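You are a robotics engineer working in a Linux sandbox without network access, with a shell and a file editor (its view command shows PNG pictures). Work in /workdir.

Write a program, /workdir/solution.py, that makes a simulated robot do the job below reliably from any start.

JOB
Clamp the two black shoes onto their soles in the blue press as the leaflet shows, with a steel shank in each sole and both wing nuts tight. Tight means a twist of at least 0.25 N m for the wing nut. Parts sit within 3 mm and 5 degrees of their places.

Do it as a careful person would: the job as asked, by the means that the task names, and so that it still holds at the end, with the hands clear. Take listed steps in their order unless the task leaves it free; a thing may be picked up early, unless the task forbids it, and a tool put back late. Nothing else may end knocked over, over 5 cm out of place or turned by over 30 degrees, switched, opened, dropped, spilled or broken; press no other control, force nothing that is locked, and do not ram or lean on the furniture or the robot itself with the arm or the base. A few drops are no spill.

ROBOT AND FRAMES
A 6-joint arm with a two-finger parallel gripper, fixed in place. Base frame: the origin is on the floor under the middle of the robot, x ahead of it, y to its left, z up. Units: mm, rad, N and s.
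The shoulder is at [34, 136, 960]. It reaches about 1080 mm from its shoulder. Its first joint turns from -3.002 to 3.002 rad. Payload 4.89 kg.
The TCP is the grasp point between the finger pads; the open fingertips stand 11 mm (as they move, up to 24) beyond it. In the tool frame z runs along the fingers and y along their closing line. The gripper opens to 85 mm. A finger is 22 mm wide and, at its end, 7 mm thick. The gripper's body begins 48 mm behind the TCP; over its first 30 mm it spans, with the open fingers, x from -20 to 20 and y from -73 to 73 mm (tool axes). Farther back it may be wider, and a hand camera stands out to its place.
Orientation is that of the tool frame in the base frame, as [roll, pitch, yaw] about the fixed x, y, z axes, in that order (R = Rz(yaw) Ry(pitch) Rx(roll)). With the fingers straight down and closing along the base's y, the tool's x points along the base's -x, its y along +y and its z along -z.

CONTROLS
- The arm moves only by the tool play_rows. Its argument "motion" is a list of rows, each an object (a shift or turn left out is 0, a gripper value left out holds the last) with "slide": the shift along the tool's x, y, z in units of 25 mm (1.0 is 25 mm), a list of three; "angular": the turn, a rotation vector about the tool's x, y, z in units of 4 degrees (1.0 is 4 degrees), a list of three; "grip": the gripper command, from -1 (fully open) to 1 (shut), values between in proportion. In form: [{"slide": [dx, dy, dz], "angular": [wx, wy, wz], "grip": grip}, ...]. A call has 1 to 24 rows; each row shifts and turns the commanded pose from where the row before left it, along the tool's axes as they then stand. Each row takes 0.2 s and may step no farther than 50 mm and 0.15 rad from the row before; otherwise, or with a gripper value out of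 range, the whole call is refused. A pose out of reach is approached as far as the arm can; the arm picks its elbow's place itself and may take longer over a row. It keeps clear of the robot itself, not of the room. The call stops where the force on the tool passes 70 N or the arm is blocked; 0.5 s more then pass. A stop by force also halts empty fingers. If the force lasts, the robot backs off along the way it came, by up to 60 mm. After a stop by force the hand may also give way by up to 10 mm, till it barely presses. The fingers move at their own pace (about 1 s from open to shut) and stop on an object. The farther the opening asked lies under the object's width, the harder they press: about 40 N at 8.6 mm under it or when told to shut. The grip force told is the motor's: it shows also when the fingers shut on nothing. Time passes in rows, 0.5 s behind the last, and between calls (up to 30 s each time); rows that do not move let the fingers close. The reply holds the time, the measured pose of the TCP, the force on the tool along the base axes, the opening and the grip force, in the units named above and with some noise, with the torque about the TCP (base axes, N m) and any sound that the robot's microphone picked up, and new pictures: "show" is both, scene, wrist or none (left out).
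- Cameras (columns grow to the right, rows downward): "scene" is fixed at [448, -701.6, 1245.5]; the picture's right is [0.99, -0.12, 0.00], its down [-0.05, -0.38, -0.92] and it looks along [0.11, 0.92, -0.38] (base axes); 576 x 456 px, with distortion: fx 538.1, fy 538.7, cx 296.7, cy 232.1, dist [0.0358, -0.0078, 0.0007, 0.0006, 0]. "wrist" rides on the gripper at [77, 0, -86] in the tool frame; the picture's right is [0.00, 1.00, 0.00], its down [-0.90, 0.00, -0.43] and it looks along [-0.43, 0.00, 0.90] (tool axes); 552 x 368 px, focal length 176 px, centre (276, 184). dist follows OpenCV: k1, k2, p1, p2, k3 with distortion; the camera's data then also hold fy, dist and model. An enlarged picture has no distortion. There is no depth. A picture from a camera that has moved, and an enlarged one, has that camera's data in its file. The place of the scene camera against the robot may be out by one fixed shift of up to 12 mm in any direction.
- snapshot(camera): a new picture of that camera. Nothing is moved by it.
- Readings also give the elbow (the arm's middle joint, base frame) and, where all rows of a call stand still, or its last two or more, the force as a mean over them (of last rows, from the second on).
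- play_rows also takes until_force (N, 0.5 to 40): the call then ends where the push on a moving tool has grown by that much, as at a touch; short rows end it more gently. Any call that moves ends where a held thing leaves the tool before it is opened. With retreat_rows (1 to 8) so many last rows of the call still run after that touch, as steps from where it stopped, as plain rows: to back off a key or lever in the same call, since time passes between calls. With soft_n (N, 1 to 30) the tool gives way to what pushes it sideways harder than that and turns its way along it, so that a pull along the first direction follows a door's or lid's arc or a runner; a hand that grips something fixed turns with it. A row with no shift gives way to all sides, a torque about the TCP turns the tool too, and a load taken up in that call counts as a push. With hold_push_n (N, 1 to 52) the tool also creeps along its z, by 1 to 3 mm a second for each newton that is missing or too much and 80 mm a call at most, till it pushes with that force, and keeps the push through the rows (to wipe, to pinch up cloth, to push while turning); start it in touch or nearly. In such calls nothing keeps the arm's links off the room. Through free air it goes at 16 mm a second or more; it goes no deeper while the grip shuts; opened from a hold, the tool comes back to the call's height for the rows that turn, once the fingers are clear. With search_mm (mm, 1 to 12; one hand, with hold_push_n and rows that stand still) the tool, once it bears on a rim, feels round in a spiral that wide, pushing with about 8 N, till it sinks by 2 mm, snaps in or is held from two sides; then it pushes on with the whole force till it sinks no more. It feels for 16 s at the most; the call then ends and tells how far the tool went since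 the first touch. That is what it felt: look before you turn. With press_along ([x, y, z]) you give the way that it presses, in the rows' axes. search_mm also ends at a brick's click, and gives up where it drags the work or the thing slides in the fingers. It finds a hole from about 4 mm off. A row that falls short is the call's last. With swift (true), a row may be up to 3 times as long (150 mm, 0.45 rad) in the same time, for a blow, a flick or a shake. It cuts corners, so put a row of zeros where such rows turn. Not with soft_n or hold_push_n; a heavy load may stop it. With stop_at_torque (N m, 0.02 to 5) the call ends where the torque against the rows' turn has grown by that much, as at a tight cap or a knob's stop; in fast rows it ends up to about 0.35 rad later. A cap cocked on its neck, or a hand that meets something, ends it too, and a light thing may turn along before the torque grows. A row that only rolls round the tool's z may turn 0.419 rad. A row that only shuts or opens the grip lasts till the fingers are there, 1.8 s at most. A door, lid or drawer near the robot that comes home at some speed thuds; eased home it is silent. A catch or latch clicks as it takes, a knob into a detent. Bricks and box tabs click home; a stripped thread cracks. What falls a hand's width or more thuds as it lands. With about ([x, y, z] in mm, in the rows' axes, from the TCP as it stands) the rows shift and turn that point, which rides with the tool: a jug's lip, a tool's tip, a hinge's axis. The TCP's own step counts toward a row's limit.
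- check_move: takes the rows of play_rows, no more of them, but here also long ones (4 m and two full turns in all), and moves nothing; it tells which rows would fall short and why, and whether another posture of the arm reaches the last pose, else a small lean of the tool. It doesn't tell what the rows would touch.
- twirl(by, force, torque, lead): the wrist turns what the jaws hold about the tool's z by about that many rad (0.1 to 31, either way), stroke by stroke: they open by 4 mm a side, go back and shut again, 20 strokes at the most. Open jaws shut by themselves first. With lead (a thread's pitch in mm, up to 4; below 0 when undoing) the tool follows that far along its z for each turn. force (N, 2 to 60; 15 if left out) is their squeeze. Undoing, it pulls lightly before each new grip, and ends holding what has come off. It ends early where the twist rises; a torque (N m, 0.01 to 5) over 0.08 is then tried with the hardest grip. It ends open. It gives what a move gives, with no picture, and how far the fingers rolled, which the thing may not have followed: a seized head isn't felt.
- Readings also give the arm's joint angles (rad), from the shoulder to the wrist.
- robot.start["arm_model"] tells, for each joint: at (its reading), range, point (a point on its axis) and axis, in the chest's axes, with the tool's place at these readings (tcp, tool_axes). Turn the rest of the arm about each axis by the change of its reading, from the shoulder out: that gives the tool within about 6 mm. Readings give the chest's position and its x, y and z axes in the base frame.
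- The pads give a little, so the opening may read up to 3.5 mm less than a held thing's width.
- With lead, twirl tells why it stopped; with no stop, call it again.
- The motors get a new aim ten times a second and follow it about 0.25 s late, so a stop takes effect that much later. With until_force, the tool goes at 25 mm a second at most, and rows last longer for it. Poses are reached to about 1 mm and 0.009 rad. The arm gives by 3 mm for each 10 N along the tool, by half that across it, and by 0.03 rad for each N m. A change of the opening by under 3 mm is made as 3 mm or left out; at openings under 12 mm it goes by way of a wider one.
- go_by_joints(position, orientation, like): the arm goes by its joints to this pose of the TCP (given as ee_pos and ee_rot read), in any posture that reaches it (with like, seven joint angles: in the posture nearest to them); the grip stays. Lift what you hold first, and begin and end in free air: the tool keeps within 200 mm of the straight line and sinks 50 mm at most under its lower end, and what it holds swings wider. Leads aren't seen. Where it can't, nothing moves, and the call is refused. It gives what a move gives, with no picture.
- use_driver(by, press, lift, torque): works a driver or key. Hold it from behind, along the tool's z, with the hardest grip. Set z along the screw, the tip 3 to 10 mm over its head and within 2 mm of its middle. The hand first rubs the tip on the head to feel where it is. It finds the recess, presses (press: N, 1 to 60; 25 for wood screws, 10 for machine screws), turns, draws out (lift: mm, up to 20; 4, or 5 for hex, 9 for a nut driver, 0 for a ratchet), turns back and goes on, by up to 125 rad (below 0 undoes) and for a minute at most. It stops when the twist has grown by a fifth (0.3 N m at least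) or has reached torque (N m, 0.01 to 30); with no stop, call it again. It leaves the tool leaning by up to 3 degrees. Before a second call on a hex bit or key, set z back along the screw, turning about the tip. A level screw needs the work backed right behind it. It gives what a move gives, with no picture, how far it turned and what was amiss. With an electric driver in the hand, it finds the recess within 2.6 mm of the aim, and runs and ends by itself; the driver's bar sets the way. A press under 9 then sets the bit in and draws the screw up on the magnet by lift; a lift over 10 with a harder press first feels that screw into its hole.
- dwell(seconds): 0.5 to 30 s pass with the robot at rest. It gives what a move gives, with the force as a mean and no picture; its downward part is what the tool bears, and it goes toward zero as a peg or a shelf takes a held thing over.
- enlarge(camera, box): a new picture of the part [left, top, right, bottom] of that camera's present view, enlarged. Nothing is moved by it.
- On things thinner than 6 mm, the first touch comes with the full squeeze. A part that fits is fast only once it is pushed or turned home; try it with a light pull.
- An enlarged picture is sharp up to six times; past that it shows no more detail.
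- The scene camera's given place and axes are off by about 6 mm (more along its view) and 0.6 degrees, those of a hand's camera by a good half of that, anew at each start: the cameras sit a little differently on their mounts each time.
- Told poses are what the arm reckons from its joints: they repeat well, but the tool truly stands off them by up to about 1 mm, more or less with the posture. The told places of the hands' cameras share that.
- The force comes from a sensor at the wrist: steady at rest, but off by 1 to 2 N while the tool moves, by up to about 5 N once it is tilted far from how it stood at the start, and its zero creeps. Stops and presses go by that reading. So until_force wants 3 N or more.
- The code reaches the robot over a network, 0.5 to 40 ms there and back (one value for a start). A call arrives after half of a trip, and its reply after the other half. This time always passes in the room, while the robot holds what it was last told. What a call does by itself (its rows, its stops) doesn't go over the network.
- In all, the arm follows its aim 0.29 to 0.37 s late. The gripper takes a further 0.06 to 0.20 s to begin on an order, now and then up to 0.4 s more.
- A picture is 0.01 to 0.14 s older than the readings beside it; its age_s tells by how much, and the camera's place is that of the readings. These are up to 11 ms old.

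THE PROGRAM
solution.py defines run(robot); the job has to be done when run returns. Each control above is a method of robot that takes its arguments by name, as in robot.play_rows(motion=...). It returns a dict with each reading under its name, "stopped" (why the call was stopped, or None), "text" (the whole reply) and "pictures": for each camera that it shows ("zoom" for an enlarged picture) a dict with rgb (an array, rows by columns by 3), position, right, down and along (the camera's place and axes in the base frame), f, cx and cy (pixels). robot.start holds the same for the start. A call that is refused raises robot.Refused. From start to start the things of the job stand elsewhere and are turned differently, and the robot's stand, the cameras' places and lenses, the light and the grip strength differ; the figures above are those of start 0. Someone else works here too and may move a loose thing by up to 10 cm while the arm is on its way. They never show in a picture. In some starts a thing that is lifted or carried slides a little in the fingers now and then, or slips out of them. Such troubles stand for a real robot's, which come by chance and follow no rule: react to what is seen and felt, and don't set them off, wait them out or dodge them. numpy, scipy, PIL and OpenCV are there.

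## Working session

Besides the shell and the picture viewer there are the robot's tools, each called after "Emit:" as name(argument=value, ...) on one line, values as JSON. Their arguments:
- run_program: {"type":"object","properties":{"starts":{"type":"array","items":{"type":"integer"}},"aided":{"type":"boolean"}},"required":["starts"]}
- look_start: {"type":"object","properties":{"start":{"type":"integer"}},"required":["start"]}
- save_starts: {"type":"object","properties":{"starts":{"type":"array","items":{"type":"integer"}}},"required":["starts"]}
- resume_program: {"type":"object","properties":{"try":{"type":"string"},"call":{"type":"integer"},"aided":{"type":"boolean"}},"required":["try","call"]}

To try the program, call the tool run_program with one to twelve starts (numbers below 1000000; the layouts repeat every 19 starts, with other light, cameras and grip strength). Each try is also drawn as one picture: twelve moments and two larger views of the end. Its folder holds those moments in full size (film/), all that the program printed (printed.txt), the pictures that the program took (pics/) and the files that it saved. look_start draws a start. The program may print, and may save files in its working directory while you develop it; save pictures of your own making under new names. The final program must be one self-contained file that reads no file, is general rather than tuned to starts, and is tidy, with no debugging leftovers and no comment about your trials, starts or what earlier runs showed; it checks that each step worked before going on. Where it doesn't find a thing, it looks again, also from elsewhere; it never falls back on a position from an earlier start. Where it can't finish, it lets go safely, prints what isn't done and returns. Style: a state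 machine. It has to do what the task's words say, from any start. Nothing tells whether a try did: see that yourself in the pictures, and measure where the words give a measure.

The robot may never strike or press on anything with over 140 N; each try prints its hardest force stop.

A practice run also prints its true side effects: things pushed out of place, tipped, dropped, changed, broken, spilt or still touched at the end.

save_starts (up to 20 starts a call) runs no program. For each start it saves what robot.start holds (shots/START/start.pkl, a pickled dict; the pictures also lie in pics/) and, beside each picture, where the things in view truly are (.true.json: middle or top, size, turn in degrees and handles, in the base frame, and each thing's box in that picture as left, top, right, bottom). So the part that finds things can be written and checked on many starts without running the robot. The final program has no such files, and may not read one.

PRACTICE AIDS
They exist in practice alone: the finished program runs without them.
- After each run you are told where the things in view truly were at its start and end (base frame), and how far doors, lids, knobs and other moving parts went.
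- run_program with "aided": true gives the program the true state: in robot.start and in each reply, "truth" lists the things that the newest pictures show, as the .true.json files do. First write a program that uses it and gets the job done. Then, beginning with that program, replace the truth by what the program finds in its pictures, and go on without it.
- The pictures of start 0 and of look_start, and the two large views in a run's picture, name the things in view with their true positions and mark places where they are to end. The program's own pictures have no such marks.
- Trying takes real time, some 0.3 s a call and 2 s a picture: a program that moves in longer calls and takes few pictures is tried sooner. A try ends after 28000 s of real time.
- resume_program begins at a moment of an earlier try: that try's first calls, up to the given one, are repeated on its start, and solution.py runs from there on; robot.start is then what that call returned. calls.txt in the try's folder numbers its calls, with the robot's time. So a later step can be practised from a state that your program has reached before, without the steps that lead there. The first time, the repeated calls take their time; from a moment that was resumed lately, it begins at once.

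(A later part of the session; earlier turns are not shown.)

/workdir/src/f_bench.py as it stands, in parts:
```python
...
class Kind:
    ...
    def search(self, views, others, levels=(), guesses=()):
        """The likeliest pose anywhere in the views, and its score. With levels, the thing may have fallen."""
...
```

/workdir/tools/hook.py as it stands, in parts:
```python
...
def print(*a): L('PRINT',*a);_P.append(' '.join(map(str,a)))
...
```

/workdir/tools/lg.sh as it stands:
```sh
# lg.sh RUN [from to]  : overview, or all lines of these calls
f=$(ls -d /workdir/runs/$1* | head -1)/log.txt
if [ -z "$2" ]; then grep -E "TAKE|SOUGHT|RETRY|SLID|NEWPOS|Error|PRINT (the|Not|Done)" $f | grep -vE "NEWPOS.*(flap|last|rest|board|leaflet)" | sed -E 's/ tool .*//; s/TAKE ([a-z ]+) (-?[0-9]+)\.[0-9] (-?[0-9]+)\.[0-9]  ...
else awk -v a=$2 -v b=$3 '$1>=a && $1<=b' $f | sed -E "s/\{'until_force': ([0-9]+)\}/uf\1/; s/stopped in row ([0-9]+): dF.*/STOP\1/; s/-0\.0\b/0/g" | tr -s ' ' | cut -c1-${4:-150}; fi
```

```bash
cd /workdir && cat src/g_plan.py
```

```text
# ---------------------------------------------------------------- planning

STAND_OFF = 70.0
# Grasps that cost this much serve only to bring a thing to where it can be taken better.
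MAKESHIFT = 100.0
# Places along a left sole or shoe with nearly parallel sides: x, the middle's y, and the sides' yaw.
WAIST = ((-15, 3.7, 0.5), (-22, 3.4, 2.0), (-34, 2.8, 3.0), (-48, 1.4, 4.0), (-64, 0.1, 1.5), (-78, 0, 0))


class Grasp:
    """A tool pose in a thing's frame, at which the fingers end at the given tip.

    Beside a thin thing the fingers go deeper by dig, or until they touch what it lies on."""

    def __init__(self, cost, width, spare, tip, yaw=0.0, pitch=0.0, posture=np.eye(4), dig=0.0):
        self.cost, self.width, self.opening, self.dig = cost + abs(pitch) / 8, width, round(width + 2 * spare), dig
        corner = shift(z=11 * abs(np.sin(np.radians(pitch))))
        self.pose = inv(posture) @ corner @ hand(*tip, yaw, pitch) @ shift(z=-fingertip(width))


@functools.cache
def grasps_for(kind):
    """The ways to take a thing of that kind, the best first."""
    side, ends, on_side, grasps = kind.side, (0, 180), (turn(EX, 90), turn(EX, -90)), []
    if kind.name == "sole":
        for (x, y, skew), yaw, pitch in itertools.product(WAIST, ends, (0, 12, 24, -18)):
            grasps.append(Grasp(MAKESHIFT * (yaw > 0) - x / 4, SOLE_WAIST, 5.5, (x, side * y, 2.0), yaw + side * skew, pitch))
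    elif kind.name == "shoe":
        for (x, y, skew), yaw, pitch in itertools.product(WAIST[:2], ends, (0, 14, 28, -14, -28)):
            cost = MAKESHIFT * (yaw > 0) + abs(x + 15) + max(pitch, 0)
            grasps.append(Grasp(cost, 53, 7, (x, side * min(y, 2.6), 13), yaw + side * skew, pitch))
        for posture, yaw, pitch in itertools.product(on_side, ends, (0, 14, -14)):
            tip = apply(posture, [-21, side * 2.6, LAST_HOLE[2] / 2]) - 14 * EZ
            grasps.append(Grasp(MAKESHIFT + 20, LAST_HOLE[2], 5, tip, yaw, pitch, posture))
    elif kind is SHANK:
        for x, yaw in itertools.product((-25, -29, -10), ends):
            grasps.append(Grasp(abs(x + 25) / 10, 12.6, 6, (x, 0, 1), posture=turn(EZ, yaw), dig=2.7))
    elif kind is BEAM:
        for x, yaw, pitch in itertools.product((-5, -18, -30), ends, (0, 15)):
            grasps.append(Grasp(-x / 5, 28, 6, (x, 0, -6), 0, pitch, turn(EZ, yaw)))
            grasps.append(Grasp(-x / 5, 18, 6, (x, 0, -6), 0, pitch, turn(EZ, yaw) @ turn(EX, 90)))
    elif kind is WASHER:
        grasps = [Grasp(0, 27, 6, (0, 0, 1), yaw, dig=4.5) for yaw in range(0, 360, 30)]
    elif kind is NUT:
        for yaw, pitch, side in itertools.product(ends, (0, 14, -14, 26, -26), (1, -1)):
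            grasps += [Grasp(MAKESHIFT * (pitch != 0) + 6 - spare, HUB_WIDTH, spare, (0, 0, 1), yaw + side * HUB_FLAT, pitch)
                       for spare in (6, 3)]
            grasps.append(Grasp(MAKESHIFT + 10, 4.2, 6, (12 * side, 0, 12), yaw, pitch))
            grasps.append(Grasp(MAKESHIFT + 15, WING_SPAN, 4, (0, 0, 7), yaw + 90, pitch))
        for landing, yaw, pitch in itertools.product(kind.landings[1:], (90, -90), (0, 20, -20, 42, -42, -52)):
            low_corner = np.sign(yaw * pitch) * min(abs(pitch) / 5, 11 * np.cos(np.radians(pitch)))
            tip = apply(landing, WING_TIP_Z * EZ) * EY + [0, low_corner, 1.5]
            grasps.append(Grasp(MAKESHIFT + 20, WING_SPAN, 4, tip, yaw, pitch, landing, dig=1))
    elif kind is SADDLE:
        for x, yaw, pitch in itertools.product((14, 26, 2, 40, -15, 55, -45), ends, (0, 15, -15, 30, -30, 40, -40)):
            cost = ((x - 14) / 6) ** 2 + MAKESHIFT * (abs(x - 14) > 30)
            grasps.append(Grasp(cost, 23.8, 6, (x, 0, SADDLE_BAR_Z + 1), yaw, pitch))
            for posture in on_side:
                grasps.append(Grasp(cost, 15.8, 6, apply(posture, SADDLE_BAR + x * EX) - 7 * EZ, yaw, pitch, posture))
        for posture, yaw, pitch, down, deep in itertools.product(on_side, (90, -90), range(-28, 29, 7), (0, 6, 12), (7, 3)):
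            tip = apply(posture, SADDLE_LEG - down * EZ) - deep * EZ
            grasps.append(Grasp(MAKESHIFT + 10 + down / 2 - deep, 16.1, 4.5, tip, yaw, pitch, posture))
    return sorted(grasps, key=lambda grasp: grasp.cost)


def grasps_across(shape, pose):
    """Last-resort grasps from above, for a thing that has fallen into any odd posture."""
    long = shape.ball[1] > 30
    for x, yaw in itertools.product((0, 14, -14, 28, -28, 50, -50) if long else (0,), range(0, 360, 180 if long else 30)):
        posture = inv(flat(*apply(pose, shape.ball[0])[:2], 0, yaw_of(pose) + yaw)) @ pose
        points = apply(posture, shape.points)
        section = points[np.abs(points[:, 0] - x) < 11]
        if abs(x) < points[:, 0].max() - 5 and len(section) and np.ptp(section[:, 1]) < 77:
            low, high = section.min(axis=0), section.max(axis=0)
            for share, pitch in itertools.product((0.95, 0.7), (0, 22, -22)):
                tip = x, (low[1] + high[1]) / 2, high[2] - share * min(high[2] - low[2], 50)
                yield Grasp(2 * MAKESHIFT + abs(x) / 4 - 9 * share, high[1] - low[1], 4, tip, 0, pitch, posture)


class Thing:
    """A loose thing, with its pose or, while it is lost, the pose near which to look for it."""

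    def __init__(self, kind):
        self.kind, self.shape, self.name = kind, kind.shape, kind.name
        self.pose = self.hint = None

    def lose(self, hint):
        self.pose, self.hint = None, hint


class Target:
    """Poses that are equally good to put a thing in, and those that it then comes to rest in.

    From the height entry on, the thing has to go straight down, and at the height drop it is let go.
    The marks are its points that have to be right; a tight fit may have to be felt for. The hand
    may have to come with its heading in a range, or to open wider than the grasp needs. For a
    makeshift target, any grasp will do, and a rough fit."""

    def __init__(self, poses, entry=3.0, drop=0.0, marks=None, tight=False, headings=(-180, 180),
                 opening=None, outcomes=None, makeshift=False):
        self.poses, self.outcomes, self.entry, self.drop = poses, outcomes or poses, entry, drop
        self.marks, self.tight, self.headings, self.opening = marks, tight, headings, opening
        self.makeshift = makeshift

    def admits(self, tool):
        return tilt_of(tool) > 126 and self.headings[0] <= heading_of(tool) <= self.headings[1]

    def miss(self, thing):
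        """The thing's pose as seen from the nearest of the target's poses."""
        return min((inv(pose) @ thing.pose for pose in self.poses), key=lambda miss: abs(yaw_of(miss)))


Errand = collections.namedtuple("Errand", "thing grasp target goal outcome cost")


class Planner:
    """Knows where things are, and finds grasps and ways that keep clear of them."""

    def __init__(self, arm):
        self.arm = arm
        self.things = [Thing(kind) for kind in ON_BENCH]
        self.failures = collections.Counter()

    def obstacles(self, *but):
        return [(PRESS, np.eye(4)), (ROOM, np.eye(4)),
                *((thing.shape, thing.pose) for thing in self.things if thing.pose is not None and thing not in but)]

    def hand_cost(self, tool, grasp, obstacles, opening=None):
        """How awkward it is to bring the hand to this pose and work the fingers there."""
        lean = 180 - tilt_of(tool)
        shut, opened = fingers_shape(round(grasp.width)), fingers_shape(opening or grasp.opening)
        if lean > 54 or apply(tool, shut.points)[:, 2].min() < -2 or apply(tool, PALM.points)[:, 2].min() < 8:
            return np.inf
        reach, backed = self.arm.reach(tool), self.arm.reach(tool @ shift(z=-STAND_OFF))
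        if reach is None or backed is None:
            return np.inf
        room = min(clearance([(shut, tool), (opened, tool)], obstacles, 3) + 3,
                   clearance(reach[1] + backed[1], obstacles, 18) / 3)
        for back in (4, 25, 50):
            if room > 1:
                room = clearance([(opened, tool @ shift(z=-back))], obstacles, room)
        if room <= 1:
            return np.inf
        grazing = 1 - clearance([(shut, shift(z=z) @ tool) for z in (14, 27, 40)], obstacles, 1)
        return (6 - room) ** 2 + 6 * grazing ** 2 + lean / 15 + abs(reach[0]) / 2 if grazing < 3 else np.inf

    def errand(self, thing, target, without=None, start=None):
        """The least awkward errand that brings the thing to the target, or None."""
        obstacles, least, best = self.obstacles(thing, without), np.inf, None
        start = thing.pose if start is None else start
        for grasp in itertools.chain(grasps_for(thing.kind), grasps_across(thing.shape, start)):
            if grasp.cost >= least or grasp.cost >= MAKESHIFT and not target.makeshift:
                break
            goals = [pair for pair in zip(target.poses, target.outcomes) if target.admits(pair[0] @ grasp.pose)]
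            if not goals:
                continue
            taking = grasp.cost + 3 * self.failures[grasp] + self.hand_cost(start @ grasp.pose, grasp, obstacles)
            for goal, outcome in goals:
                carrying = taking + apart(start, goal)[0] / 150
                if carrying < least:
                    tool = shift(z=target.drop) @ goal @ grasp.pose
                    cost = carrying + self.hand_cost(tool, grasp, obstacles, target.opening)
                    if cost < least:
                        least, best = cost, Errand(thing, grasp, target, goal, outcome, cost)
        return best

    def free_spots(self, thing, posture, obstacles):
        """Places on the bench top, near the thing and with room all round for it in that posture."""
        spots, distinct = [], []
        for x, y, yaw in itertools.product(range(-100, 121, 20), range(-500, 501, 20), range(0, 360, 90)):
            spot = flat(x, y, 0, yaw)
            if apply(spot @ posture, thing.shape.points)[:, 0].min() > BENCH_FRONT + 30:
                room = clearance([(thing.shape, spot @ posture)], obstacles, 30)
                if room > 6:
                    room = clearance([(thing.shape, shift(z=40) @ spot @ posture)], obstacles, room)
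                beyond_press = y * thing.pose[1, 3] < 0
                spots.append((room - apart(spot, thing.pose)[0] / 25 - 12 * beyond_press, room, spot))
        for _, room, spot in sorted(spots, key=lambda spot: -spot[0]):
            if room > 6 and len(distinct) < 40 and all(sum(apart(spot, other)) > 35 for other in distinct):
                distinct.append(spot)
        return distinct

    def parking(self, thing):
        """A target that takes the thing out of the way."""
        posture = thing.kind.resting(thing.pose)
        return Target([spot @ posture for spot in self.free_spots(thing, posture, self.obstacles())[:12]], makeshift=True)

    def stopover(self, thing, onward, aslant, posture):
        """An errand to a place on the bench top from which the thing can well be brought to the onward
        target, or None. The thing is let go aslant and comes to rest in the posture."""
        trips = []
        for spot in self.free_spots(thing, posture, self.obstacles(thing)):
            second = self.errand(thing, onward, start=spot @ posture)
            first = second and self.errand(thing, Target([spot @ aslant], outcomes=[spot @ posture], makeshift=True))
            if first:
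                trips.append((first.cost + 2 * second.cost + len(trips), first))
            if len(trips) == 5:
                break
        return min(trips, key=lambda trip: trip[0], default=(0, None))[1]

    def neighbours(self, thing, gap):
        """The loose things within the gap of this one, the nearest first."""
        gaps = [(clearance([(thing.shape, thing.pose)], [(other.shape, other.pose)], gap), other)
                for other in self.things if other is not thing and other.pose is not None and grasps_for(other.kind)]
        return [other for distance, other in sorted(gaps, key=lambda pair: pair[0]) if distance < gap]

    def loads_on(self, thing):
        """The loose things that lifting this one would take along."""
        return [other for other in self.neighbours(thing, 10)
                if any(clearance([(thing.shape, shift(z=z) @ thing.pose)], [(other.shape, other.pose)], 1) < -1.5
                       for z in range(6, 40, 4))]

    def way(self, goal, cargo, obstacles):
        """Poses that lead low and clear to the goal with the cargo, as shapes in the tool frame."""
        def room(pose, enough):
            return clearance([(PALM, pose), *((shape, pose @ at) for shape, at in cargo)], obstacles, enough)

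        start = self.arm.aim
        tall_things_about = any(thing.pose is None or thing.name == "shoe" and thing.pose[2, 3] < PLATE_TOP
                                for thing in self.things if thing.name in ("shoe", "saddle", "rest"))
        floor = 80 if tall_things_about or len(cargo) == 1 else 35
        reach, gaps = self.arm.reach(goal), [(end, room(end, 19)) for end in (start, goal)]
        if reach is None or gaps[1][1] < -3:
            raise Retry("the hand cannot stand where it should")
        winding = np.degrees(reach[0] - self.arm.angles[-1])
        inward = [shift(*np.clip(end[:2, 3], [-60, -400], [20, 400]) - end[:2, 3]) @ end for end in (start, goal)]
        middle = hand(*np.maximum((inward[0] + inward[1])[:3, 3] / 2, [-60, -400, 120]), heading_of(start) - winding / 2)
        routes = [[goal], [*inward, goal]] if abs(winding) < 150 else [[middle, goal]]
        routes.append([inward[0], middle, inward[1], goal])
        for margin, route in itertools.product((18, 8, 3), routes):
            poses, lifts = [start, *subdivide(start, route, 12, 0.1)], []
            for pose in poses:
                needed = min(margin, *(gap - 1 + sum(apart(pose, end)) / 6 for end, gap in gaps))
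                lowest = min(apply(pose @ at, shape.points)[:, 2].min() for shape, at in cargo)
                heights = np.arange(max(0, floor - lowest), 300, 8)
                lifts.append(next((z for z in heights if room(shift(z=z) @ pose, needed) >= needed), np.inf))
            if max(lifts) < np.inf:
                stations = arched(poses, lifts)
                if self.followable(stations, obstacles):
                    return corners_of(stations)
        raise Retry("no clear way")

    def followable(self, stations, obstacles):
        """Whether the arm can follow the stations, once it is away from where it stands."""
        last, away = self.arm.angles[-1], False
        for pose in stations[::-2][::-1]:
            reach = self.arm.reach(pose)
            if reach and abs(reach[0] - last) < 1.5 and clearance(reach[1][1:], obstacles, 1) >= 1:
                last, away = reach[0], True
            elif away or np.linalg.norm((pose - stations[0])[:2, 3]) > 50:
                return False
        return away

    def within_reach(self, pose):
        """The pose, drawn toward the robot as far as is needed to reach it."""
        inward = 15 * unit(inv(self.arm.frame)[:2, 3] - pose[:2, 3])
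        poses = (shift(*steps * inward) @ pose for steps in range(20))
        return next((nearer for nearer in poses if self.arm.reach(shift(z=15) @ nearer)), pose)


def arched(poses, lifts):
    """A way from the first pose to the last that rises and sinks once, and lifts each pose enough."""
    heights = np.array([pose[2, 3] for pose in poses])
    needed = heights + np.max([lifts, lifts[1:] + [0], [0] + lifts[:-1]], axis=0)
    index = np.arange(len(poses))
    ramps = np.max(needed - 14 * np.abs(index[:, None] - index), axis=1)
    arch = np.minimum(np.maximum.accumulate(ramps), np.maximum.accumulate(ramps[::-1])[::-1])
    return poses[:1] + [shift(z=z) @ pose for z, pose in zip(arch - heights, poses)] + poses[-1:]


def corners_of(poses):
    steps = np.array([difference(a, b) for a, b in zip(poses, poses[1:])])
    bends = np.abs(np.diff(steps, axis=0)).max(axis=1) > 0.005
    return [*itertools.compress(poses[1:], bends), poses[-1]]
```

```bash
cd /workdir && cat > tools/sw.py <<'E'
import glob,re,sys
for f in sorted(glob.glob('runs/0[23]*_start*/log.txt')):
    L=open(f).read().split('\n')
    out=[]
    on=False
    for l in L:
        if 'TAKE' in l:
            on='TAKE sole' in l
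            if on:
                t=l.split('tool')[1].split(); s=l.split('TAKE sole')[1].split()
                out.append('| dx%.0f p%.0f:'%(float(t[0])-float(s[0]),float(t[4])))
                last=None
        m=re.search(r' w +([\d.]+) ff +([\d.]+)',l)
        if on and m and float(m[2])>5:
            if last is None or abs(last-float(m[1]))>.5:
                out.append('%s(%.0f)'%(m[1],float(m[2]))); last=float(m[1])
    if out and f.split('/')[1]>='026': print(f.split('/')[1],' '.join(out))
E
python3 tools/sw.py; cat tools/hook.py
```

```text
026_start100 | dx-42 p-24: | dx-52 p-12: 51.1(23) | dx-42 p-24: 50.8(23)
026_start101 | dx-42 p-24: 49.6(38) | dx-52 p-12: 50.0(40)
026_start102 | dx-42 p-24: 49.6(36) | dx-42 p-25: 49.9(33)
026_start103 | dx-42 p-24: 49.6(38) | dx-42 p-24: 49.6(39)
026_start104 | dx-42 p-24: 49.9(30) | dx-42 p-24: | dx-42 p-24: 49.9(29)
026_start105 | dx-42 p-24: 50.5(24) | dx-42 p-24: 50.0(28)
026_start108 | dx-42 p-25: 50.4(26) | dx-42 p-24: 50.4(28)
026_start95 | dx-42 p-24: 50.4(25) | dx-42 p-24: 50.4(25)
026_start97 | dx-42 p-24: 50.4(26) | dx-42 p-24: 50.4(26)
026_start98 | dx-52 p-12: 50.1(38) | dx-52 p-12: 50.4(33)
026_start99 | dx-52 p-12: 51.6(18) | dx-52 p-12: 51.6(20)
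027_start114 | dx-42 p-24: 49.6(34) 0.0(27) | dx-42 p-21: 50.0(34)
027_start115 | dx-42 p-24: 49.6(38) | dx-42 p-24: 49.6(38) 0.0(30) | dx-40 p-18: 50.0(32)
027_start117 | dx-38 p-13: 49.6(37) | dx-38 p-12: 49.6(37) 0.0(32) | dx-38 p-12: 49.6(37) | dx-38 p-12: 49.6(37) | dx-38 p-12: 49.6(37) | dx-38 p-12: 49.6(36) | dx-38 p-12: 49.6(37) | dx-52 p-12: 50.0(36)
027_start120 | dx-42 p-24: 49.6(39) 0.0(34) | dx-42 p-24: 49.6(35) | dx-52 p-12: 50.0(40)
027_start121 | dx-42 p-24: 49.7(40) | dx-42 p-24: 49.7(39)
027_start125 | dx-42 p-24: 50.2(31) | dx-42 p-24: 50.2(32)
027_start126 | dx-42 p-25: 51.1(18)
027_start128 | dx-42 p-24: 50.8(21) | dx-42 p-24: 50.8(23) 0.0(19) | dx-50 p-12: 51.5(20) 0.0(19) | dx-42 p-24: 50.8(22) | dx-52 p-12: 51.1(22) | dx-64 p-0: 51.8(23) | dx-42 p-24: 50.8(22) | dx-52 p-12: 51.5(20) | dx-56 p-25: 51.5(23) | dx-69 p-14: 51.8(22) | dx-64 p-1: 52.9(20) 51.8(19) | dx-78 p-1: 52.9(20) | dx-42 p-25: 50.8(21)
027_start129 | dx-42 p-24: 50.6(26) | dx-42 p-24: 50.9(24)
027_start131 | dx-42 p-25: 49.9(31) | dx-42 p-25: 49.9(31)
027_start132 | dx-42 p-24: 49.6(36) | dx-42 p-25: 50.0(31)
030_start209 | dx-42 p-24: 49.9(32) | dx-42 p-24: | dx-52 p-12: 50.4(33)
030_start210 | dx-42 p-24: 49.9(28) | dx-42 p-24: 49.9(28)
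030_start211 | dx-42 p-24: 49.9(29) | dx-42 p-24: 50.6(28) 49.9(27)
030_start212 | dx-52 p-12: 51.9(21) | dx-52 p-12: 51.6(19)
030_start213 | dx-52 p-12: 50.5(30) | dx-52 p-12: 50.5(33)
030_start214 | dx-42 p-24: 51.3(18) | dx-42 p-24: 51.3(18)
030_start215 | dx-52 p-12: 50.4(33) | dx-52 p-12: 50.4(34)
030_start216 | dx-42 p-24: 51.1(18) | dx-42 p-24: 51.6(17)
030_start217 | dx-42 p-25: 49.7(34) | dx-42 p-24: | dx-52 p-12: 50.0(38)
030_start218 | dx-42 p-24: 49.9(33) | dx-42 p-24: 49.9(32)
031_start219 | dx-42 p-24: 50.4(26) | dx-42 p-24: 50.1(30)
031_start220 | dx-42 p-24: 50.8(22) | dx-42 p-24: 50.8(22)
031_start221 | dx-42 p-24: 49.6(38) | dx-42 p-24: 49.6(38)
031_start222 | dx-42 p-24: 49.2(42) | dx-42 p-24: 49.2(42)
031_start223 | dx-42 p-24: 49.5(41) | dx-42 p-24: 49.5(41)
031_start224 | dx-42 p-24: 49.6(40) | dx-42 p-24: 49.6(39)
031_start225 | dx-42 p-24: 50.5(26) | dx-15 p-0: 55.1(27) 51.3(27) | dx-81 p-12: | dx-48 p-4: | dx-38 p-17: | dx-52 p-18: | dx-50 p-7: | dx-42 p-24: | dx-35 p-22: 51.3(25) | dx-64 p-0: | dx-68 p-12: | dx-63 p-0: | dx-78 p-1:
031_start226 | dx-42 p-24: 50.8(23) | dx-42 p-24: 50.8(23)
031_start227 | dx-42 p-24: 49.7(39) | dx-42 p-24: 49.7(38)
031_start237 | dx-42 p-24: 50.2(33) 49.5(33) 50.2(33) | dx-42 p-24: 50.2(32)


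# ---- development hooks
import pickle,time,os,traceback,sys
np.set_printoptions(precision=1,suppress=True,linewidth=200)
_f=open('log.txt','w');_t0=time.process_time();_V=[];_F=[];_W=[None];_depth=[0];_truth=[None];_calls=[0]
import builtins
def L(*a): builtins.print(f'{_calls[0]:3d}',*a,file=_f,flush=True)
def p6(T): return None if T is None else ' '.join(f'{x:.1f}' for x in np.r_[T[:3,3],Rotation.from_matrix(T[:3,:3]).as_euler('xyz',degrees=True)])
def tp6(T): return p6(T@turn(EY,180))
_KEY={'sole':'gum','shoe':'black','saddle':'press saddle'}
def terr(shape,T):
    k=[k for k in ON_BENCH if k.shape is shape]
    if not _truth[0] or not k or T is None: return ''
    k=k[0];F=_W[0].arm.frame;c=apply(T,shape.bounds.mean(0))
    tr=[(c-apply(inv(F),t['centre']),wrap(yaw_of(F@T)-t['yaw'],k.period or 1e-3),t['tilt']) for t in _truth[0] if _KEY.get(k.name,k.name) in t['name'] and 'tilt' in t]
    if not tr: return ''
    e=min(tr,key=lambda e:np.linalg.norm(e[0]));return f'| err {e[0]} {e[1]:.1f} tilt {e[2]}'
_seen={}
def _changes(truth):
    w=_W[0];F=inv(w.arm.frame)
    for t in truth:
        if 'centre' not in t: continue
        old=_seen.setdefault(t['name'],[]);c=np.array(t['centre'],float)
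        if any(np.linalg.norm(c-o)<3 for o in old): continue
        old.append(c)
        if _calls[0]>36 and not (w.held and _KEY.get(w.held.name,w.held.name) in t['name']): L('  NEWPOS',t['name'],apply(F,c),round(wrap(t.get('yaw',0)+yaw_of(F))),t.get('tilt'))
CHAOS={};DRILL=[];_J=[None];_n=[0]
_chaos=[False];_dropped=collections.Counter()
_tr=Worker.travel
def _travel(w,*a,**k):
    j=_J[0]
    if w.held and not k and (DRILL and j.step or _dropped[w.held]<1 and _rng.random()<CHAOS.get(w.held.name,0)): _chaos[0]=True;_dropped[w.held]+=1;_n[0]+=1
    try: return _tr(w,*a,**k)
    finally: _chaos[0]=False
Worker.travel=_travel
_ch,_fin,_to,_ALL=Job.choose,Job.finish,Job.target_of,list(STEPS)
def _choose(j):
    _J[0]=j
    if DRILL:
        if _n[0]>=DRILL[0][1]+1: return _finish(j,'passed')
        if getattr(j,'_n',0)!=_n[0]: j._n=_n[0];j.troubles=j.surveys=j.errands=0;j.planner.failures.clear()
        s=_ALL[DRILL[0][0]];STEPS.remove(s);STEPS.insert(0,s)
        if j.troubles>7 or j.surveys>1: return State.FINISH
    return _ch(j)
def _finish(j,how='FAILED'):
    if DRILL:
        print('the drill',DRILL.pop(0),how,_n[0]);_n[0]=0;j.troubles=j.surveys=j.errands=0
        if DRILL: return State.RECOVER
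    return _fin(j)
def _target_of(j,*a):
    if not DRILL: return _to(j,*a)
    old=j.placed;j.placed={}
    for st in _ALL[:2]+_ALL[4:6]: t=Thing(st[0]);t.pose=_to(j,*st).poses[0];j.placed[st]=t
    try: return _to(j,*a)
    finally: j.placed=old
_pl=Job.place
def _place(j):
    if DRILL and j.step and _n[0]>=DRILL[0][1]: _n[0]+=1;j.step=None;j.worker.put_back();return State.SEARCH
    return _pl(j)
Job.choose,Job.finish,Job.target_of,Job.place=_choose,_finish,_target_of,_place
_lf=Worker.look_for
def _look_for(w,th,*a):
    h=th.hint;_lf(w,th,*a);F=inv(w.arm.frame)
    tr=[(apply(F,t['centre']),t) for t in _truth[0] or [] if _KEY.get(th.name,th.name) in t['name'] and 'tilt' in t]
    c,t=min(tr,key=lambda x:np.linalg.norm((x[0]-h[:3,3])[:2]),default=(None,None))
    L('SOUGHT',th.name,h[:3,3].round().astype(int),'true',None if t is None else (c.round().astype(int).tolist(),t['tilt']),'NOT FOUND' if th.pose is None else f'found {tilt_of(th.pose):.0f} '+terr(th.shape,th.pose).split('tilt')[0])
Worker.look_for=_look_for
class Spy:
    def __init__(s,r):
        global _rng;_rng=np.random.default_rng(int(np.sum(r.start['pictures']['wrist']['rgb'],dtype=np.int64)));s.r=r;s.start=r.start;s.Refused=r.Refused
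    def __getattr__(s,n):
        def call(**k):
            drop=n=='play_rows' and _chaos[0]
            if drop:
                _chaos[0]=False;rows=k['motion'];i=_rng.integers(len(rows) if _rng.random()<.25 else min(8,len(rows)));rows=[dict(x) for x in rows[:min(i+2,14)]];i=min(i,len(rows)-1)
                rows[i]['grip']=grip_value(_W[0].arm.opening+25);k=dict(motion=rows+[{}]*7+[{'grip':1},{}])
            r=getattr(s.r,n)(**k);_calls[0]+=1
            if drop: r['stopped']='CHAOS: the held thing left the tool'
            if r.get('truth'):
                _truth[0]=r['truth'];_changes(r['truth'])
            m=k.get('motion',[])
            if 'ee_pos' in r and _W[0] and (r['stopped'] or len(k)>1 or n!='play_rows' or (m and list(m[0])==['grip'])):
                a=_W[0].arm;old=a.reading;a.reading=r
                L('  ',n[:4],{x:y for x,y in k.items() if x!='motion'} or '',tp6(a.pose),'w',r['width'],'ff',r['finger_force'],'F',a.force,'M',np.round(a.torque,2).tolist(),(r['stopped'] or '').replace('the force on the tool changed by','dF')[:90],
                  *[l for l in r['text'].split('\n') if l.split(':')[0] not in s.start and not l.startswith(('mean force','stopped','joints allow'))])
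                a.reading=old
            return r
        return call
def _wrap(c,n,after):
    f=getattr(c,n)
    def g(*a,**k):
        _depth[0]+=1
        try: r=f(*a,**k)
        finally: _depth[0]-=1
        if _depth[0]==0: after(n,r,*a,**k)
        return r
    setattr(c,n,g)
def _fit(n,r,shape,name,views):
    ids=[getattr(v,'id',-1) for v in views]
    if r[0] is not None: _F.append((name,[k.shape for k in ON_BENCH].index(shape) if name!='press' else -1,r[0],ids))
    if n!='fit' and (n!='polish' or r[1]<.6): L(f'  #{len(_F)-1}',n,name,'v',ids[-1:],p6(r[0]),f's={r[1]:.2f}',terr(shape,r[0]))
for _nm in ('fit','polish','settle'): _wrap(Kind,_nm,lambda n,r,k,pose,views,*a,**kw:_fit(n,r,k.shape,k.name,views))
_wrap(Kind,'search',lambda n,r,k,views,*a,**kw:_fit(n,r,k.shape,k.name,views))
_look=Worker.look
def _l(w,*a,**k):
    v=_look(w,*a,**k);v.id=len(_V)
    _V.append(dict(png=cv2.imencode('.png',v.rgb.astype(np.uint8))[1],f=v.focal,c=v.centre+.5,pose=v.pose,white=v.white,tool=w.arm.pose,w=w.arm.opening,things=[t.pose for t in w.things],truth=_truth[0],frame=w.arm.frame,mount=w.mount,call=_calls[0],in_hand=w.in_hand));return v
Worker.look=_l
_mh=Worker.has_slid
def _m(w,*a,**k):
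    th=w.held;_depth[0]+=1
    try: r=_mh(w,*a,**k)
    finally: _depth[0]-=1
    class v: id=len(_V)-1
    d=w.debug
    _fit(('SLID ' if r else 'held ')+f'{d[1]:.2f} {d[2]:.1f} ['+p6(d[3])+']',(w.arm.pose@w.in_hand,d[0]),th.shape,th.kind.name,[v]);return r
Worker.has_slid=_m
_tk=Worker.take
def _t(w,thing,grasp,*a,**k):
    L('TAKE',thing.kind.name,p6(thing.pose),'tool',tp6(thing.pose@grasp.pose),'w',grasp.width,f'cpu {time.process_time()-_t0:.0f}');return _tk(w,thing,grasp,*a,**k)
Worker.take=_t
_wi=Worker.__init__
def _i(w,r): _wi(w,r);_W[0]=w
Worker.__init__=_i
_ri=Retry.__init__
def _r(s,*a): L('RETRY',*a);_ri(s,*a)
Retry.__init__=_r
for _s in State:
    if hasattr(Job,_s.name.lower()):
        def _g(j,f=getattr(Job,_s.name.lower()),n=_s.name):
            L('==',n,f'cpu {time.process_time()-_t0:.0f}',(p6(j.errand.goal)+' tool '+tp6(j.errand.goal@j.errand.grasp.pose)) if n=='PLACE' else '');return f(j)
        setattr(Job,_s.name.lower(),_g)
_print=print;_P=[]
def print(*a): L('PRINT',*a);_P.append(' '.join(map(str,a)))
_run=run
def run(robot):
    try: _run(Spy(robot))
    except Exception: L(traceback.format_exc());print(traceback.format_exc()[-100:])
    L(f'cpu {time.process_time()-_t0:.0f}');_print(len(_P),_P[-1][:100])
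    pickle.dump((_V,_F),open('views.pkl','wb'))
```

```bash
cd /workdir && bash tools/lg.sh 031_start223 30 49 220 | grep -E "saddle|rest|nut"; bash tools/lg.sh 031_start223 280 360 220 | grep -E "saddle|==" | cut -c1-140 | head -30; cat tools/sv.py | head -40
```

```text
 36 #11 search wing nut v [6] -45.4 -182.4 -0.1 0.2 0.1 89.3 s=0.79 | err [-0.1 -1.1 -0.5] 0.4 tilt 0
 36 #12 search wing nut v [6] 88.1 272.3 5.8 -0.2 -0.1 77.3 s=0.67 | err [ 0.9 -0.1 -0.7] -0.6 tilt 0
 36 #13 search saddle v [6] -23.6 494.2 37.0 0.5 0.1 -1.0 s=0.81 | err [ 0.5 -0.4 -0.1] 0.1 tilt 0
 36 #14 search saddle v [6] 108.6 -497.9 16.4 86.3 0.9 -169.6 s=0.39 | err [ 0.3 -0.8 0.3] 0.5 tilt 86
 36 #15 search rest v [6] -28.6 494.0 0.4 -0.9 0.1 -1.1 s=0.69 | err [ 0.2 -0.4 0. ] 0.0 tilt 0
 36 #16 search rest v [6] 39.9 -448.1 1.0 -0.3 -0.3 -0.2 s=0.55 | err [ 68.5 -942.6 0.6] 0.9 tilt 0
 42 #17 search saddle v [8] 108.7 -499.0 16.5 90.0 0.5 -169.7 s=0.32 | err [ 0.3 -1.9 0.4] 0.4 tilt 86
 48 #18 search saddle v [10] 108.4 -497.9 15.9 85.6 0.6 -169.6 s=0.40 | err [ 0. -0.8 -0.2] 0.5 tilt 86
 48 SOUGHT saddle [ 109 -498 16] true ([108, -497, 16], 86) NOT FOUND
 48 TAKE wing nut 88.1 272.3 5.8 -0.2 -0.1 77.3 tool 88.0 272.3 31.1 -0.2 -0.2 54.8 w 18.7 cpu 53
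286 == CHECK cpu 71 
292 == CHOOSE cpu 71 
292 == CHOOSE cpu 71 
292 == SURVEY cpu 71 
313 #110 search saddle v [71] 108.2 -497.9 16.8 86.5 0.8 -169.7 s=0.43 | err [-0.1 -0.8 0.7] 0.4 tilt 86
313 == SEARCH cpu 89 
319 #111 search saddle v [73] 108.7 -499.2 16.3 90.0 0.5 -169.6 s=0.31 | err [ 0.4 -2.2 0.2] 0.5 tilt 86
325 #112 search saddle v [75] 108.5 -498.1 15.6 85.6 0.5 -169.6 s=0.39 | err [ 0.1 -1. -0.5] 0.5 tilt 86
325 SOUGHT saddle [ 108 -498 17] true ([108, -497, 16], 86) NOT FOUND
325 == CHECK cpu 101 
325 == CHOOSE cpu 101 
325 == SURVEY cpu 101 
346 #113 search saddle v [82] 108.6 -497.9 16.8 86.3 0.3 -169.8 s=0.43 | err [ 0.3 -0.8 0.7] 0.4 tilt 86
346 == SEARCH cpu 120 
352 #114 search saddle v [84] 108.7 -499.4 16.0 90.1 0.6 -169.6 s=0.31 | err [ 0.3 -2.4 -0.1] 0.5 tilt 86
358 #115 search saddle v [86] 108.5 -498.2 15.2 85.6 0.6 -169.6 s=0.41 | err [ 0.1 -1.1 -0.9] 0.6 tilt 86
358 SOUGHT saddle [ 109 -498 17] true ([108, -497, 16], 86) NOT FOUND
358 == CHECK cpu 132 
358 == CHOOSE cpu 132 
358 == SURVEY cpu 132 
# sv.py RUN cols width items..   item: N (fit number), vN (plain view), N:V (fit N drawn in view V), aV (all things in view V)
exec(open('/workdir/tools/dev.py').read())
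V,F=load(sys.argv[1]);cols=int(sys.argv[2]);w=int(sys.argv[3]);ims=[]
for a in sys.argv[4:]:
    if a[0]=='v': vi=int(a[1:]);it=[]
    elif a[0]=='a': vi=int(a[1:]);it=[(k.shape,T) for k,T in zip(ON_BENCH,V[vi]['things']) if T is not None]
    else:
        n,si,T,ids=F[int(a.split(':')[0])];vi=int(a.split(':')[1]) if ':' in a else ids[-1];it=[(ON_BENCH[si].shape if si>=0 else PRESS,T)]
    im=overlay(mkview(V[vi]),it,w/552,crop=False);cv2.putText(im,a,(3,12),0,.45,(255,255,0));ims.append(im)
show(ims,cols)
```

```bash
cd /workdir && python3 tools/sv.py 031_start223 2 700 v9 v10 18:9 18:10; cat src/d_parts.py | sed -n 1,190p
```

```text
# ---------------------------------------------------------------- the things

BENCH_HEIGHT = 740.0
BENCH_FRONT, BENCH_BACK, BENCH_SIDE = -165.0, 335.0, 562.0
PLATE_TOP, PAD_TOP, COLLAR_TOP, BEAM_TOP, STUD_TOP = 16.0, 22.1, 119.4, 137.9, 154.0
STUD_X, STUD_Y, SOLE_Y = -19.8, 116.15, 50.0
SOLE_FLOOR, SOLE_RIM, SOLE_WAIST, GUIDE_HEIGHT = 6.0, 11.7, 59.6, 11.0
RECESS = np.array([-30.4, 3.4, 3.0])
LAST_HOLE = np.array([-72.0, 0.0, 75.0])
SADDLE_PIN_X, SADDLE_BAR_Z = -70.0, 15.2
SADDLE_BAR, SADDLE_LEG = np.array([0, 0, 23.1]), np.array([75.75, 0, -2])
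REST_TOP = 51.5
# A wing nut's hub is held best at this angle to its wings, and is this wide there.
HUB_FLAT, HUB_WIDTH, THREAD_PITCH = 22.5, 18.7, 1.5
WING_SPAN, WING_TIP_Z = 45.0, 18.2
UPRIGHT = turn(EX, 90)

# Colours as log(red / green) and log(green / blue), against the footprints on the press.
GUM, BRASS, RED = (0.33, 0.55), (0.22, 0.8), (0.81, 0.01)
DARK_WOOD, PALE_WOOD, GREY, SLATE = (0.25, 0.34), (0.1, 0.23), (-0.012, -0.042), (-0.035, -0.09)

# The left sole and shoe; the right ones are their mirror images.
SOLE_OUTLINE = np.array([
    [113.2, 16.5], [108.0, 24.2], [92.0, 30.8], [75.9, 35.8], [56.0, 39.8], [39.0, 41.8],
    [25.1, 40.5], [9.0, 37.8], [-10.0, 33.2], [-30.0, 31.7], [-61.8, 29.1], [-81.1, 29.9],
    [-93.8, 27.7], [-102.1, 24.8], [-109.4, 18.7], [-112.7, 11.1], [-112.7, -11.2],
    [-109.4, -18.7], [-102.0, -24.8], [-93.9, -27.6], [-82.1, -29.8], [-66.0, -29.4],
    [-30.0, -25.6], [-17.0, -25.1], [-8.0, -26.7], [10.2, -33.6], [26.1, -39.3], [39.1, -42.7],
    [56.0, -42.9], [74.0, -41.5], [92.9, -37.7], [102.1, -35.0], [111.2, -29.2], [113.2, -24.7]])
GUIDE_PINS = np.array([[-110.0, 22.5], [-110.0, -22.5], [102.5, 30.5], [105.5, -36.5]])
# The x and height of each cross-section, and how far its profile is the toe's rather than the heel's.
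SHOE_SECTIONS = np.array([
    [-109.6, 27.4, 0], [-104, 51.1, 0], [-96, 72.4, -0.1], [-82, 75, 0], [-58, 75, -0.05], [-28, 75, 0],
    [-10, 69.9, 0.1], [10, 56.9, 0.35], [25, 47.9, 0.55], [39, 39.2, 1.1], [70, 30.5, 1.05],
    [92, 29.2, 1.1], [103, 24.7, 1.2], [109.7, 20.6, 1.05]])
# A share of the height, and the shares of the width there at the heel and at the toe.
SHOE_PROFILE = np.array([[0, 0.98, 0.99], [0.1, 1, 1], [0.35, 0.92, 0.97], [0.55, 0.8, 0.93], [0.75, 0.62, 0.77],
                         [0.9, 0.4, 0.6], [0.975, 0.255, 0.28], [1, 0, 0]])
SHOE_TOPLINE = np.array([
    [-105.6, -4.0, 37.6], [-101.5, -10.7, 47.9], [-94.4, -15.0, 53.2], [-80.4, -18.3, 51.9],
    [-56.1, -19.2, 44.2], [-22.0, -16.4, 41.0], [-11.4, -16.6, 42.5], [9.4, -22.0, 38.9],
    [23.4, -21.0, 41.6], [30.2, -15.1, 41.8], [32.1, -0.4, 41.6], [30.3, 15.2, 41.9],
    [23.2, 22.8, 41.3], [7.9, 26.6, 39.0], [-10.6, 23.9, 42.1], [-29.3, 23.5, 41.1],
    [-55.7, 19.9, 44.6], [-83.4, 17.7, 52.1], [-94.4, 15.0, 53.2], [-101.5, 10.7, 47.9],
    [-105.6, 4.0, 37.6]])


def sided(outline, side):
    """The outline of a left thing for side 1, its mirror image for side -1."""
    mirrored = np.array(outline, float)[::side]
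    mirrored[:, 1] *= side
    return mirrored


def press_shape():
    shape = Shape(4).box(-123.6, 123.6, -135.9, 135.9, 0, PLATE_TOP - 0.8)
    shape.box(-122, 122, -101.9, 101.9, PLATE_TOP, PAD_TOP - 0.4)
    for side in (1, -1):
        shape.ring(sided(SOLE_OUTLINE + [0, SOLE_Y], side), PAD_TOP, wall=0)
        for x, y in sided(GUIDE_PINS + [0, SOLE_Y], side):
            shape.fill(circle(4.3, x, y, 6), PAD_TOP - 2, PAD_TOP + GUIDE_HEIGHT)
        for x in (-108.4, 108.4):
            shape.ring(circle(5.2, x, side * 121, 12), PLATE_TOP + 1.5, wall=0)
        for radius, z0, z1 in ((8.7, PLATE_TOP, 26.2), (4.9, 26.2, STUD_TOP - 1), (10.5, 109.4, COLLAR_TOP)):
            shape.prism(circle(radius, STUD_X, side * STUD_Y, 16), z0, z1)
    return shape


def sole_shape(side):
    outline = inset(sided(SOLE_OUTLINE, side), -0.6) - [0.25, 0]
    shape = Shape(3, hiding=False).ring(outline, SOLE_RIM).ring(outline, 0, -EZ)
    shape.ring(inset(outline, 1.3), SOLE_RIM, wall=0)
    shape.spacing = 1.5
    shape.ring(sided(rectangle(-38.9, 38.9, -7.2, 7.2) + RECESS[:2], side), SOLE_FLOOR + 0.5, wall=0)
    for half in (outline[outline[:, 0] < 0], outline[outline[:, 0] > -12]):
        shape.fill(half[ConvexHull(half).vertices], 0, SOLE_FLOOR)
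    return shape.painted(np.c_[0.85 * outline, np.full(len(outline), SOLE_FLOOR)], GUM)


def shoe_shape(side):
    outline = inset(SOLE_OUTLINE, 3.3) - [0.25, 0]
    up, heel, toe = np.r_[SHOE_PROFILE, SHOE_PROFILE[-2::-1] * [1, -1, -1]].T
    arches = []
    for x, height, blend in SHOE_SECTIONS:
        left = np.interp(x, *outline[outline[:, 1] > 0][::-1].T)
        right = np.interp(x, *outline[outline[:, 1] < 0].T)
        across = (left + right + (left - right) * (heel + blend * (toe - heel))) / 2
        arches.append(sided(np.c_[x * np.where(up > 0, 1, 0.993), across, height * up], side))
    shape = Shape(4).loft(np.array(arches))
    shape.spacing = 2
    topline = sided(SHOE_TOPLINE, side)
    for a, b in zip(topline, np.roll(topline, -1, axis=0)):
        face = unit(np.cross(b - a, EZ)) + 2 * EZ
        shape.edge(a, b, face, face)
    for radius in (4, 5.2):
        shape.ring(circle(radius, *LAST_HOLE[:2]), LAST_HOLE[2], wall=0)
    return shape.painted(np.linspace([-90, 0, 50], [100, 0, 15], 20), GREY, PALE_WOOD)


def shank_shape():
    corner = np.array([[38.3, 2.3], [37.1, 5.2], [34.2, 6.38]])
    half = np.r_[corner, (corner * [-1, 1])[::-1]]
    outline = np.r_[half, -half]
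    shape = Shape(2).ring(outline, 2.2).ring(outline, 0, -EZ, wall=0).fill(outline, 0, 2.2)
    return shape.painted(np.linspace([-34, -3, 2], [34, 3, 2], 20), GREY)


def saddle_shape():
    shape = Shape(3).box(-83.8, 83.8, -11.9, 11.9, SADDLE_BAR_Z, 31)
    shape.prism(np.array([[67.7, -28], [83.8, -30.8], [83.8, SADDLE_BAR_Z], [67.7, SADDLE_BAR_Z]]),
                -11.9, 11.9, UPRIGHT)
    shape.prism(circle(3.5, SADDLE_PIN_X, 0, 8), -1, SADDLE_BAR_Z)
    skin = np.r_[np.linspace([-78, 0, 23], [76, 0, 23], 16), np.linspace([76, 0, 10], [76, 0, -22], 8)]
    return shape.painted(skin, DARK_WOOD)


def beam_shape():
    shape = Shape(3).box(-131.1, 131.1, -14, 14, -9, 9)
    for x, z in itertools.product((-STUD_Y, STUD_Y), (-9, 9)):
        shape.ring(circle(5.8, x), z, np.sign(z) * EZ, wall=0)
    return shape.painted(np.linspace([-105, -8, 0], [105, 8, 0], 20), RED)


def washer_shape():
    shape = Shape(1.5).prism(circle(14, corners=32), 0, 2).ring(circle(5.4), 2, wall=0)
    return shape.painted(np.c_[circle(10), np.full(24, 2)], GREY)


def nut_shape():
    shape = Shape(1.5).prism(circle(10.47), 0, 11.2).ring(circle(5.25), 11.2, wall=0)
    shape.ring(circle(5.25), 0, -EZ, wall=0)
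    wing = np.array([[9.8, 2.6], [18.8, 5.5], [22.6, 18.2], [21.7, 21.3], [12.8, 21.3], [9.7, 11.4]])
    for yaw in (0, 180):
        shape.prism(wing, -2.05, 2.05, turn(EZ, yaw) @ UPRIGHT)
    return shape.painted(np.c_[circle(7.8), np.full(24, 10)], BRASS)


def board_shape():
    shape = Shape(4).box(-110, 110, -28, 28, 0, 6)
    shape.prism(circle(3.9, 83.2, 0, 8), 6, 15).prism(circle(3.9, 18, 0, 8), 6, 24)
    return shape.painted(np.c_[circle(1) * [100, 24], np.full(24, 6)], SLATE)


def rest_shape():
    shape = Shape(4).box(-80, 92, -20, 20, 0, 5)
    shape.box(-52, -40, -16.3, 16.3, 5, REST_TOP).box(40, 52, -16.3, 16.3, 5, REST_TOP)
    return shape.painted(np.c_[circle(1) * [80, 16] + [6, 0], np.full(24, 5)], PALE_WOOD)


def room_shape():
    """The walls, the leaflet on its stand, and the fixture on the right of the work place."""
    shape = Shape(500).box(BENCH_BACK, 900, -2000, 900, -700, 1500).box(-2000, 900, BENCH_SIDE, 900, -700, 1500)
    shape.spacing = 15
    shape.prism(np.array([[131, 0], [325, 0], [262, 270], [250, 270]]), -213, 213, UPRIGHT)
    return shape.box(-125, 110, -900, -563, 0, 10).box(-95, 110, -900, -580, 10, 105)


@functools.cache
def fingers_shape(opening):
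    tip, inner = fingertip(opening), opening / 2
    knuckle = 62 + 12 * opening / FULL_OPENING
    shape = Shape(5)
    across = turn(EZ, 90) @ UPRIGHT
    for pose in (across, turn(EZ, 180) @ across):
        shape.prism(np.array([[0, 0], [0, -38], [14, -38], [13, -24], [7.3, 0]]) + [inner, tip], -11, 11, pose)
        shape.prism(np.array([[2, -38], [2, -52], [32, -58], [32, -47], [14, -35]]) + [inner, tip], -14, 14, pose)
        shape.prism(np.array([[inner + 2, tip - 39], [min(inner, 7), -85], [knuckle, -92], [knuckle, -58],
                              [inner + 31, tip - 47]]), -19.5, 19.5, pose)
    return shape.box(-20, 20, -14, 14, -75, -53).prism(circle(37.5, corners=12), -100, -70)


def palm_shape():
    shape = Shape(12).prism(circle(42, corners=12), -140, -70).prism(circle(45, corners=12), -320, -140)
    return shape.box(-64, -40, -25, 25, -140, -80).box(40, 102, -22, 22, -128, -88)


def finger_edges():
    """The outlines of the open finger pads as the hand's camera sees them, in the tool frame."""
    shape = Shape(1)
    for side in (1, -1):
        for a, b in (([-10.4, 42.6, -12], [-10.4, 42.6, 8]), ([-8, 42.6, 10.65], [7, 42.6, 10.65]),
                     ([9, 44, 10.65], [9, 48.5, 10.65])):
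            shape.edge(*sided([a, b], side), EZ, EZ)
    return shape.edges


PRESS, ROOM, PALM = press_shape(), room_shape(), palm_shape()
LINK = Shape(20).prism(circle(46, corners=12), -62, 110)
```

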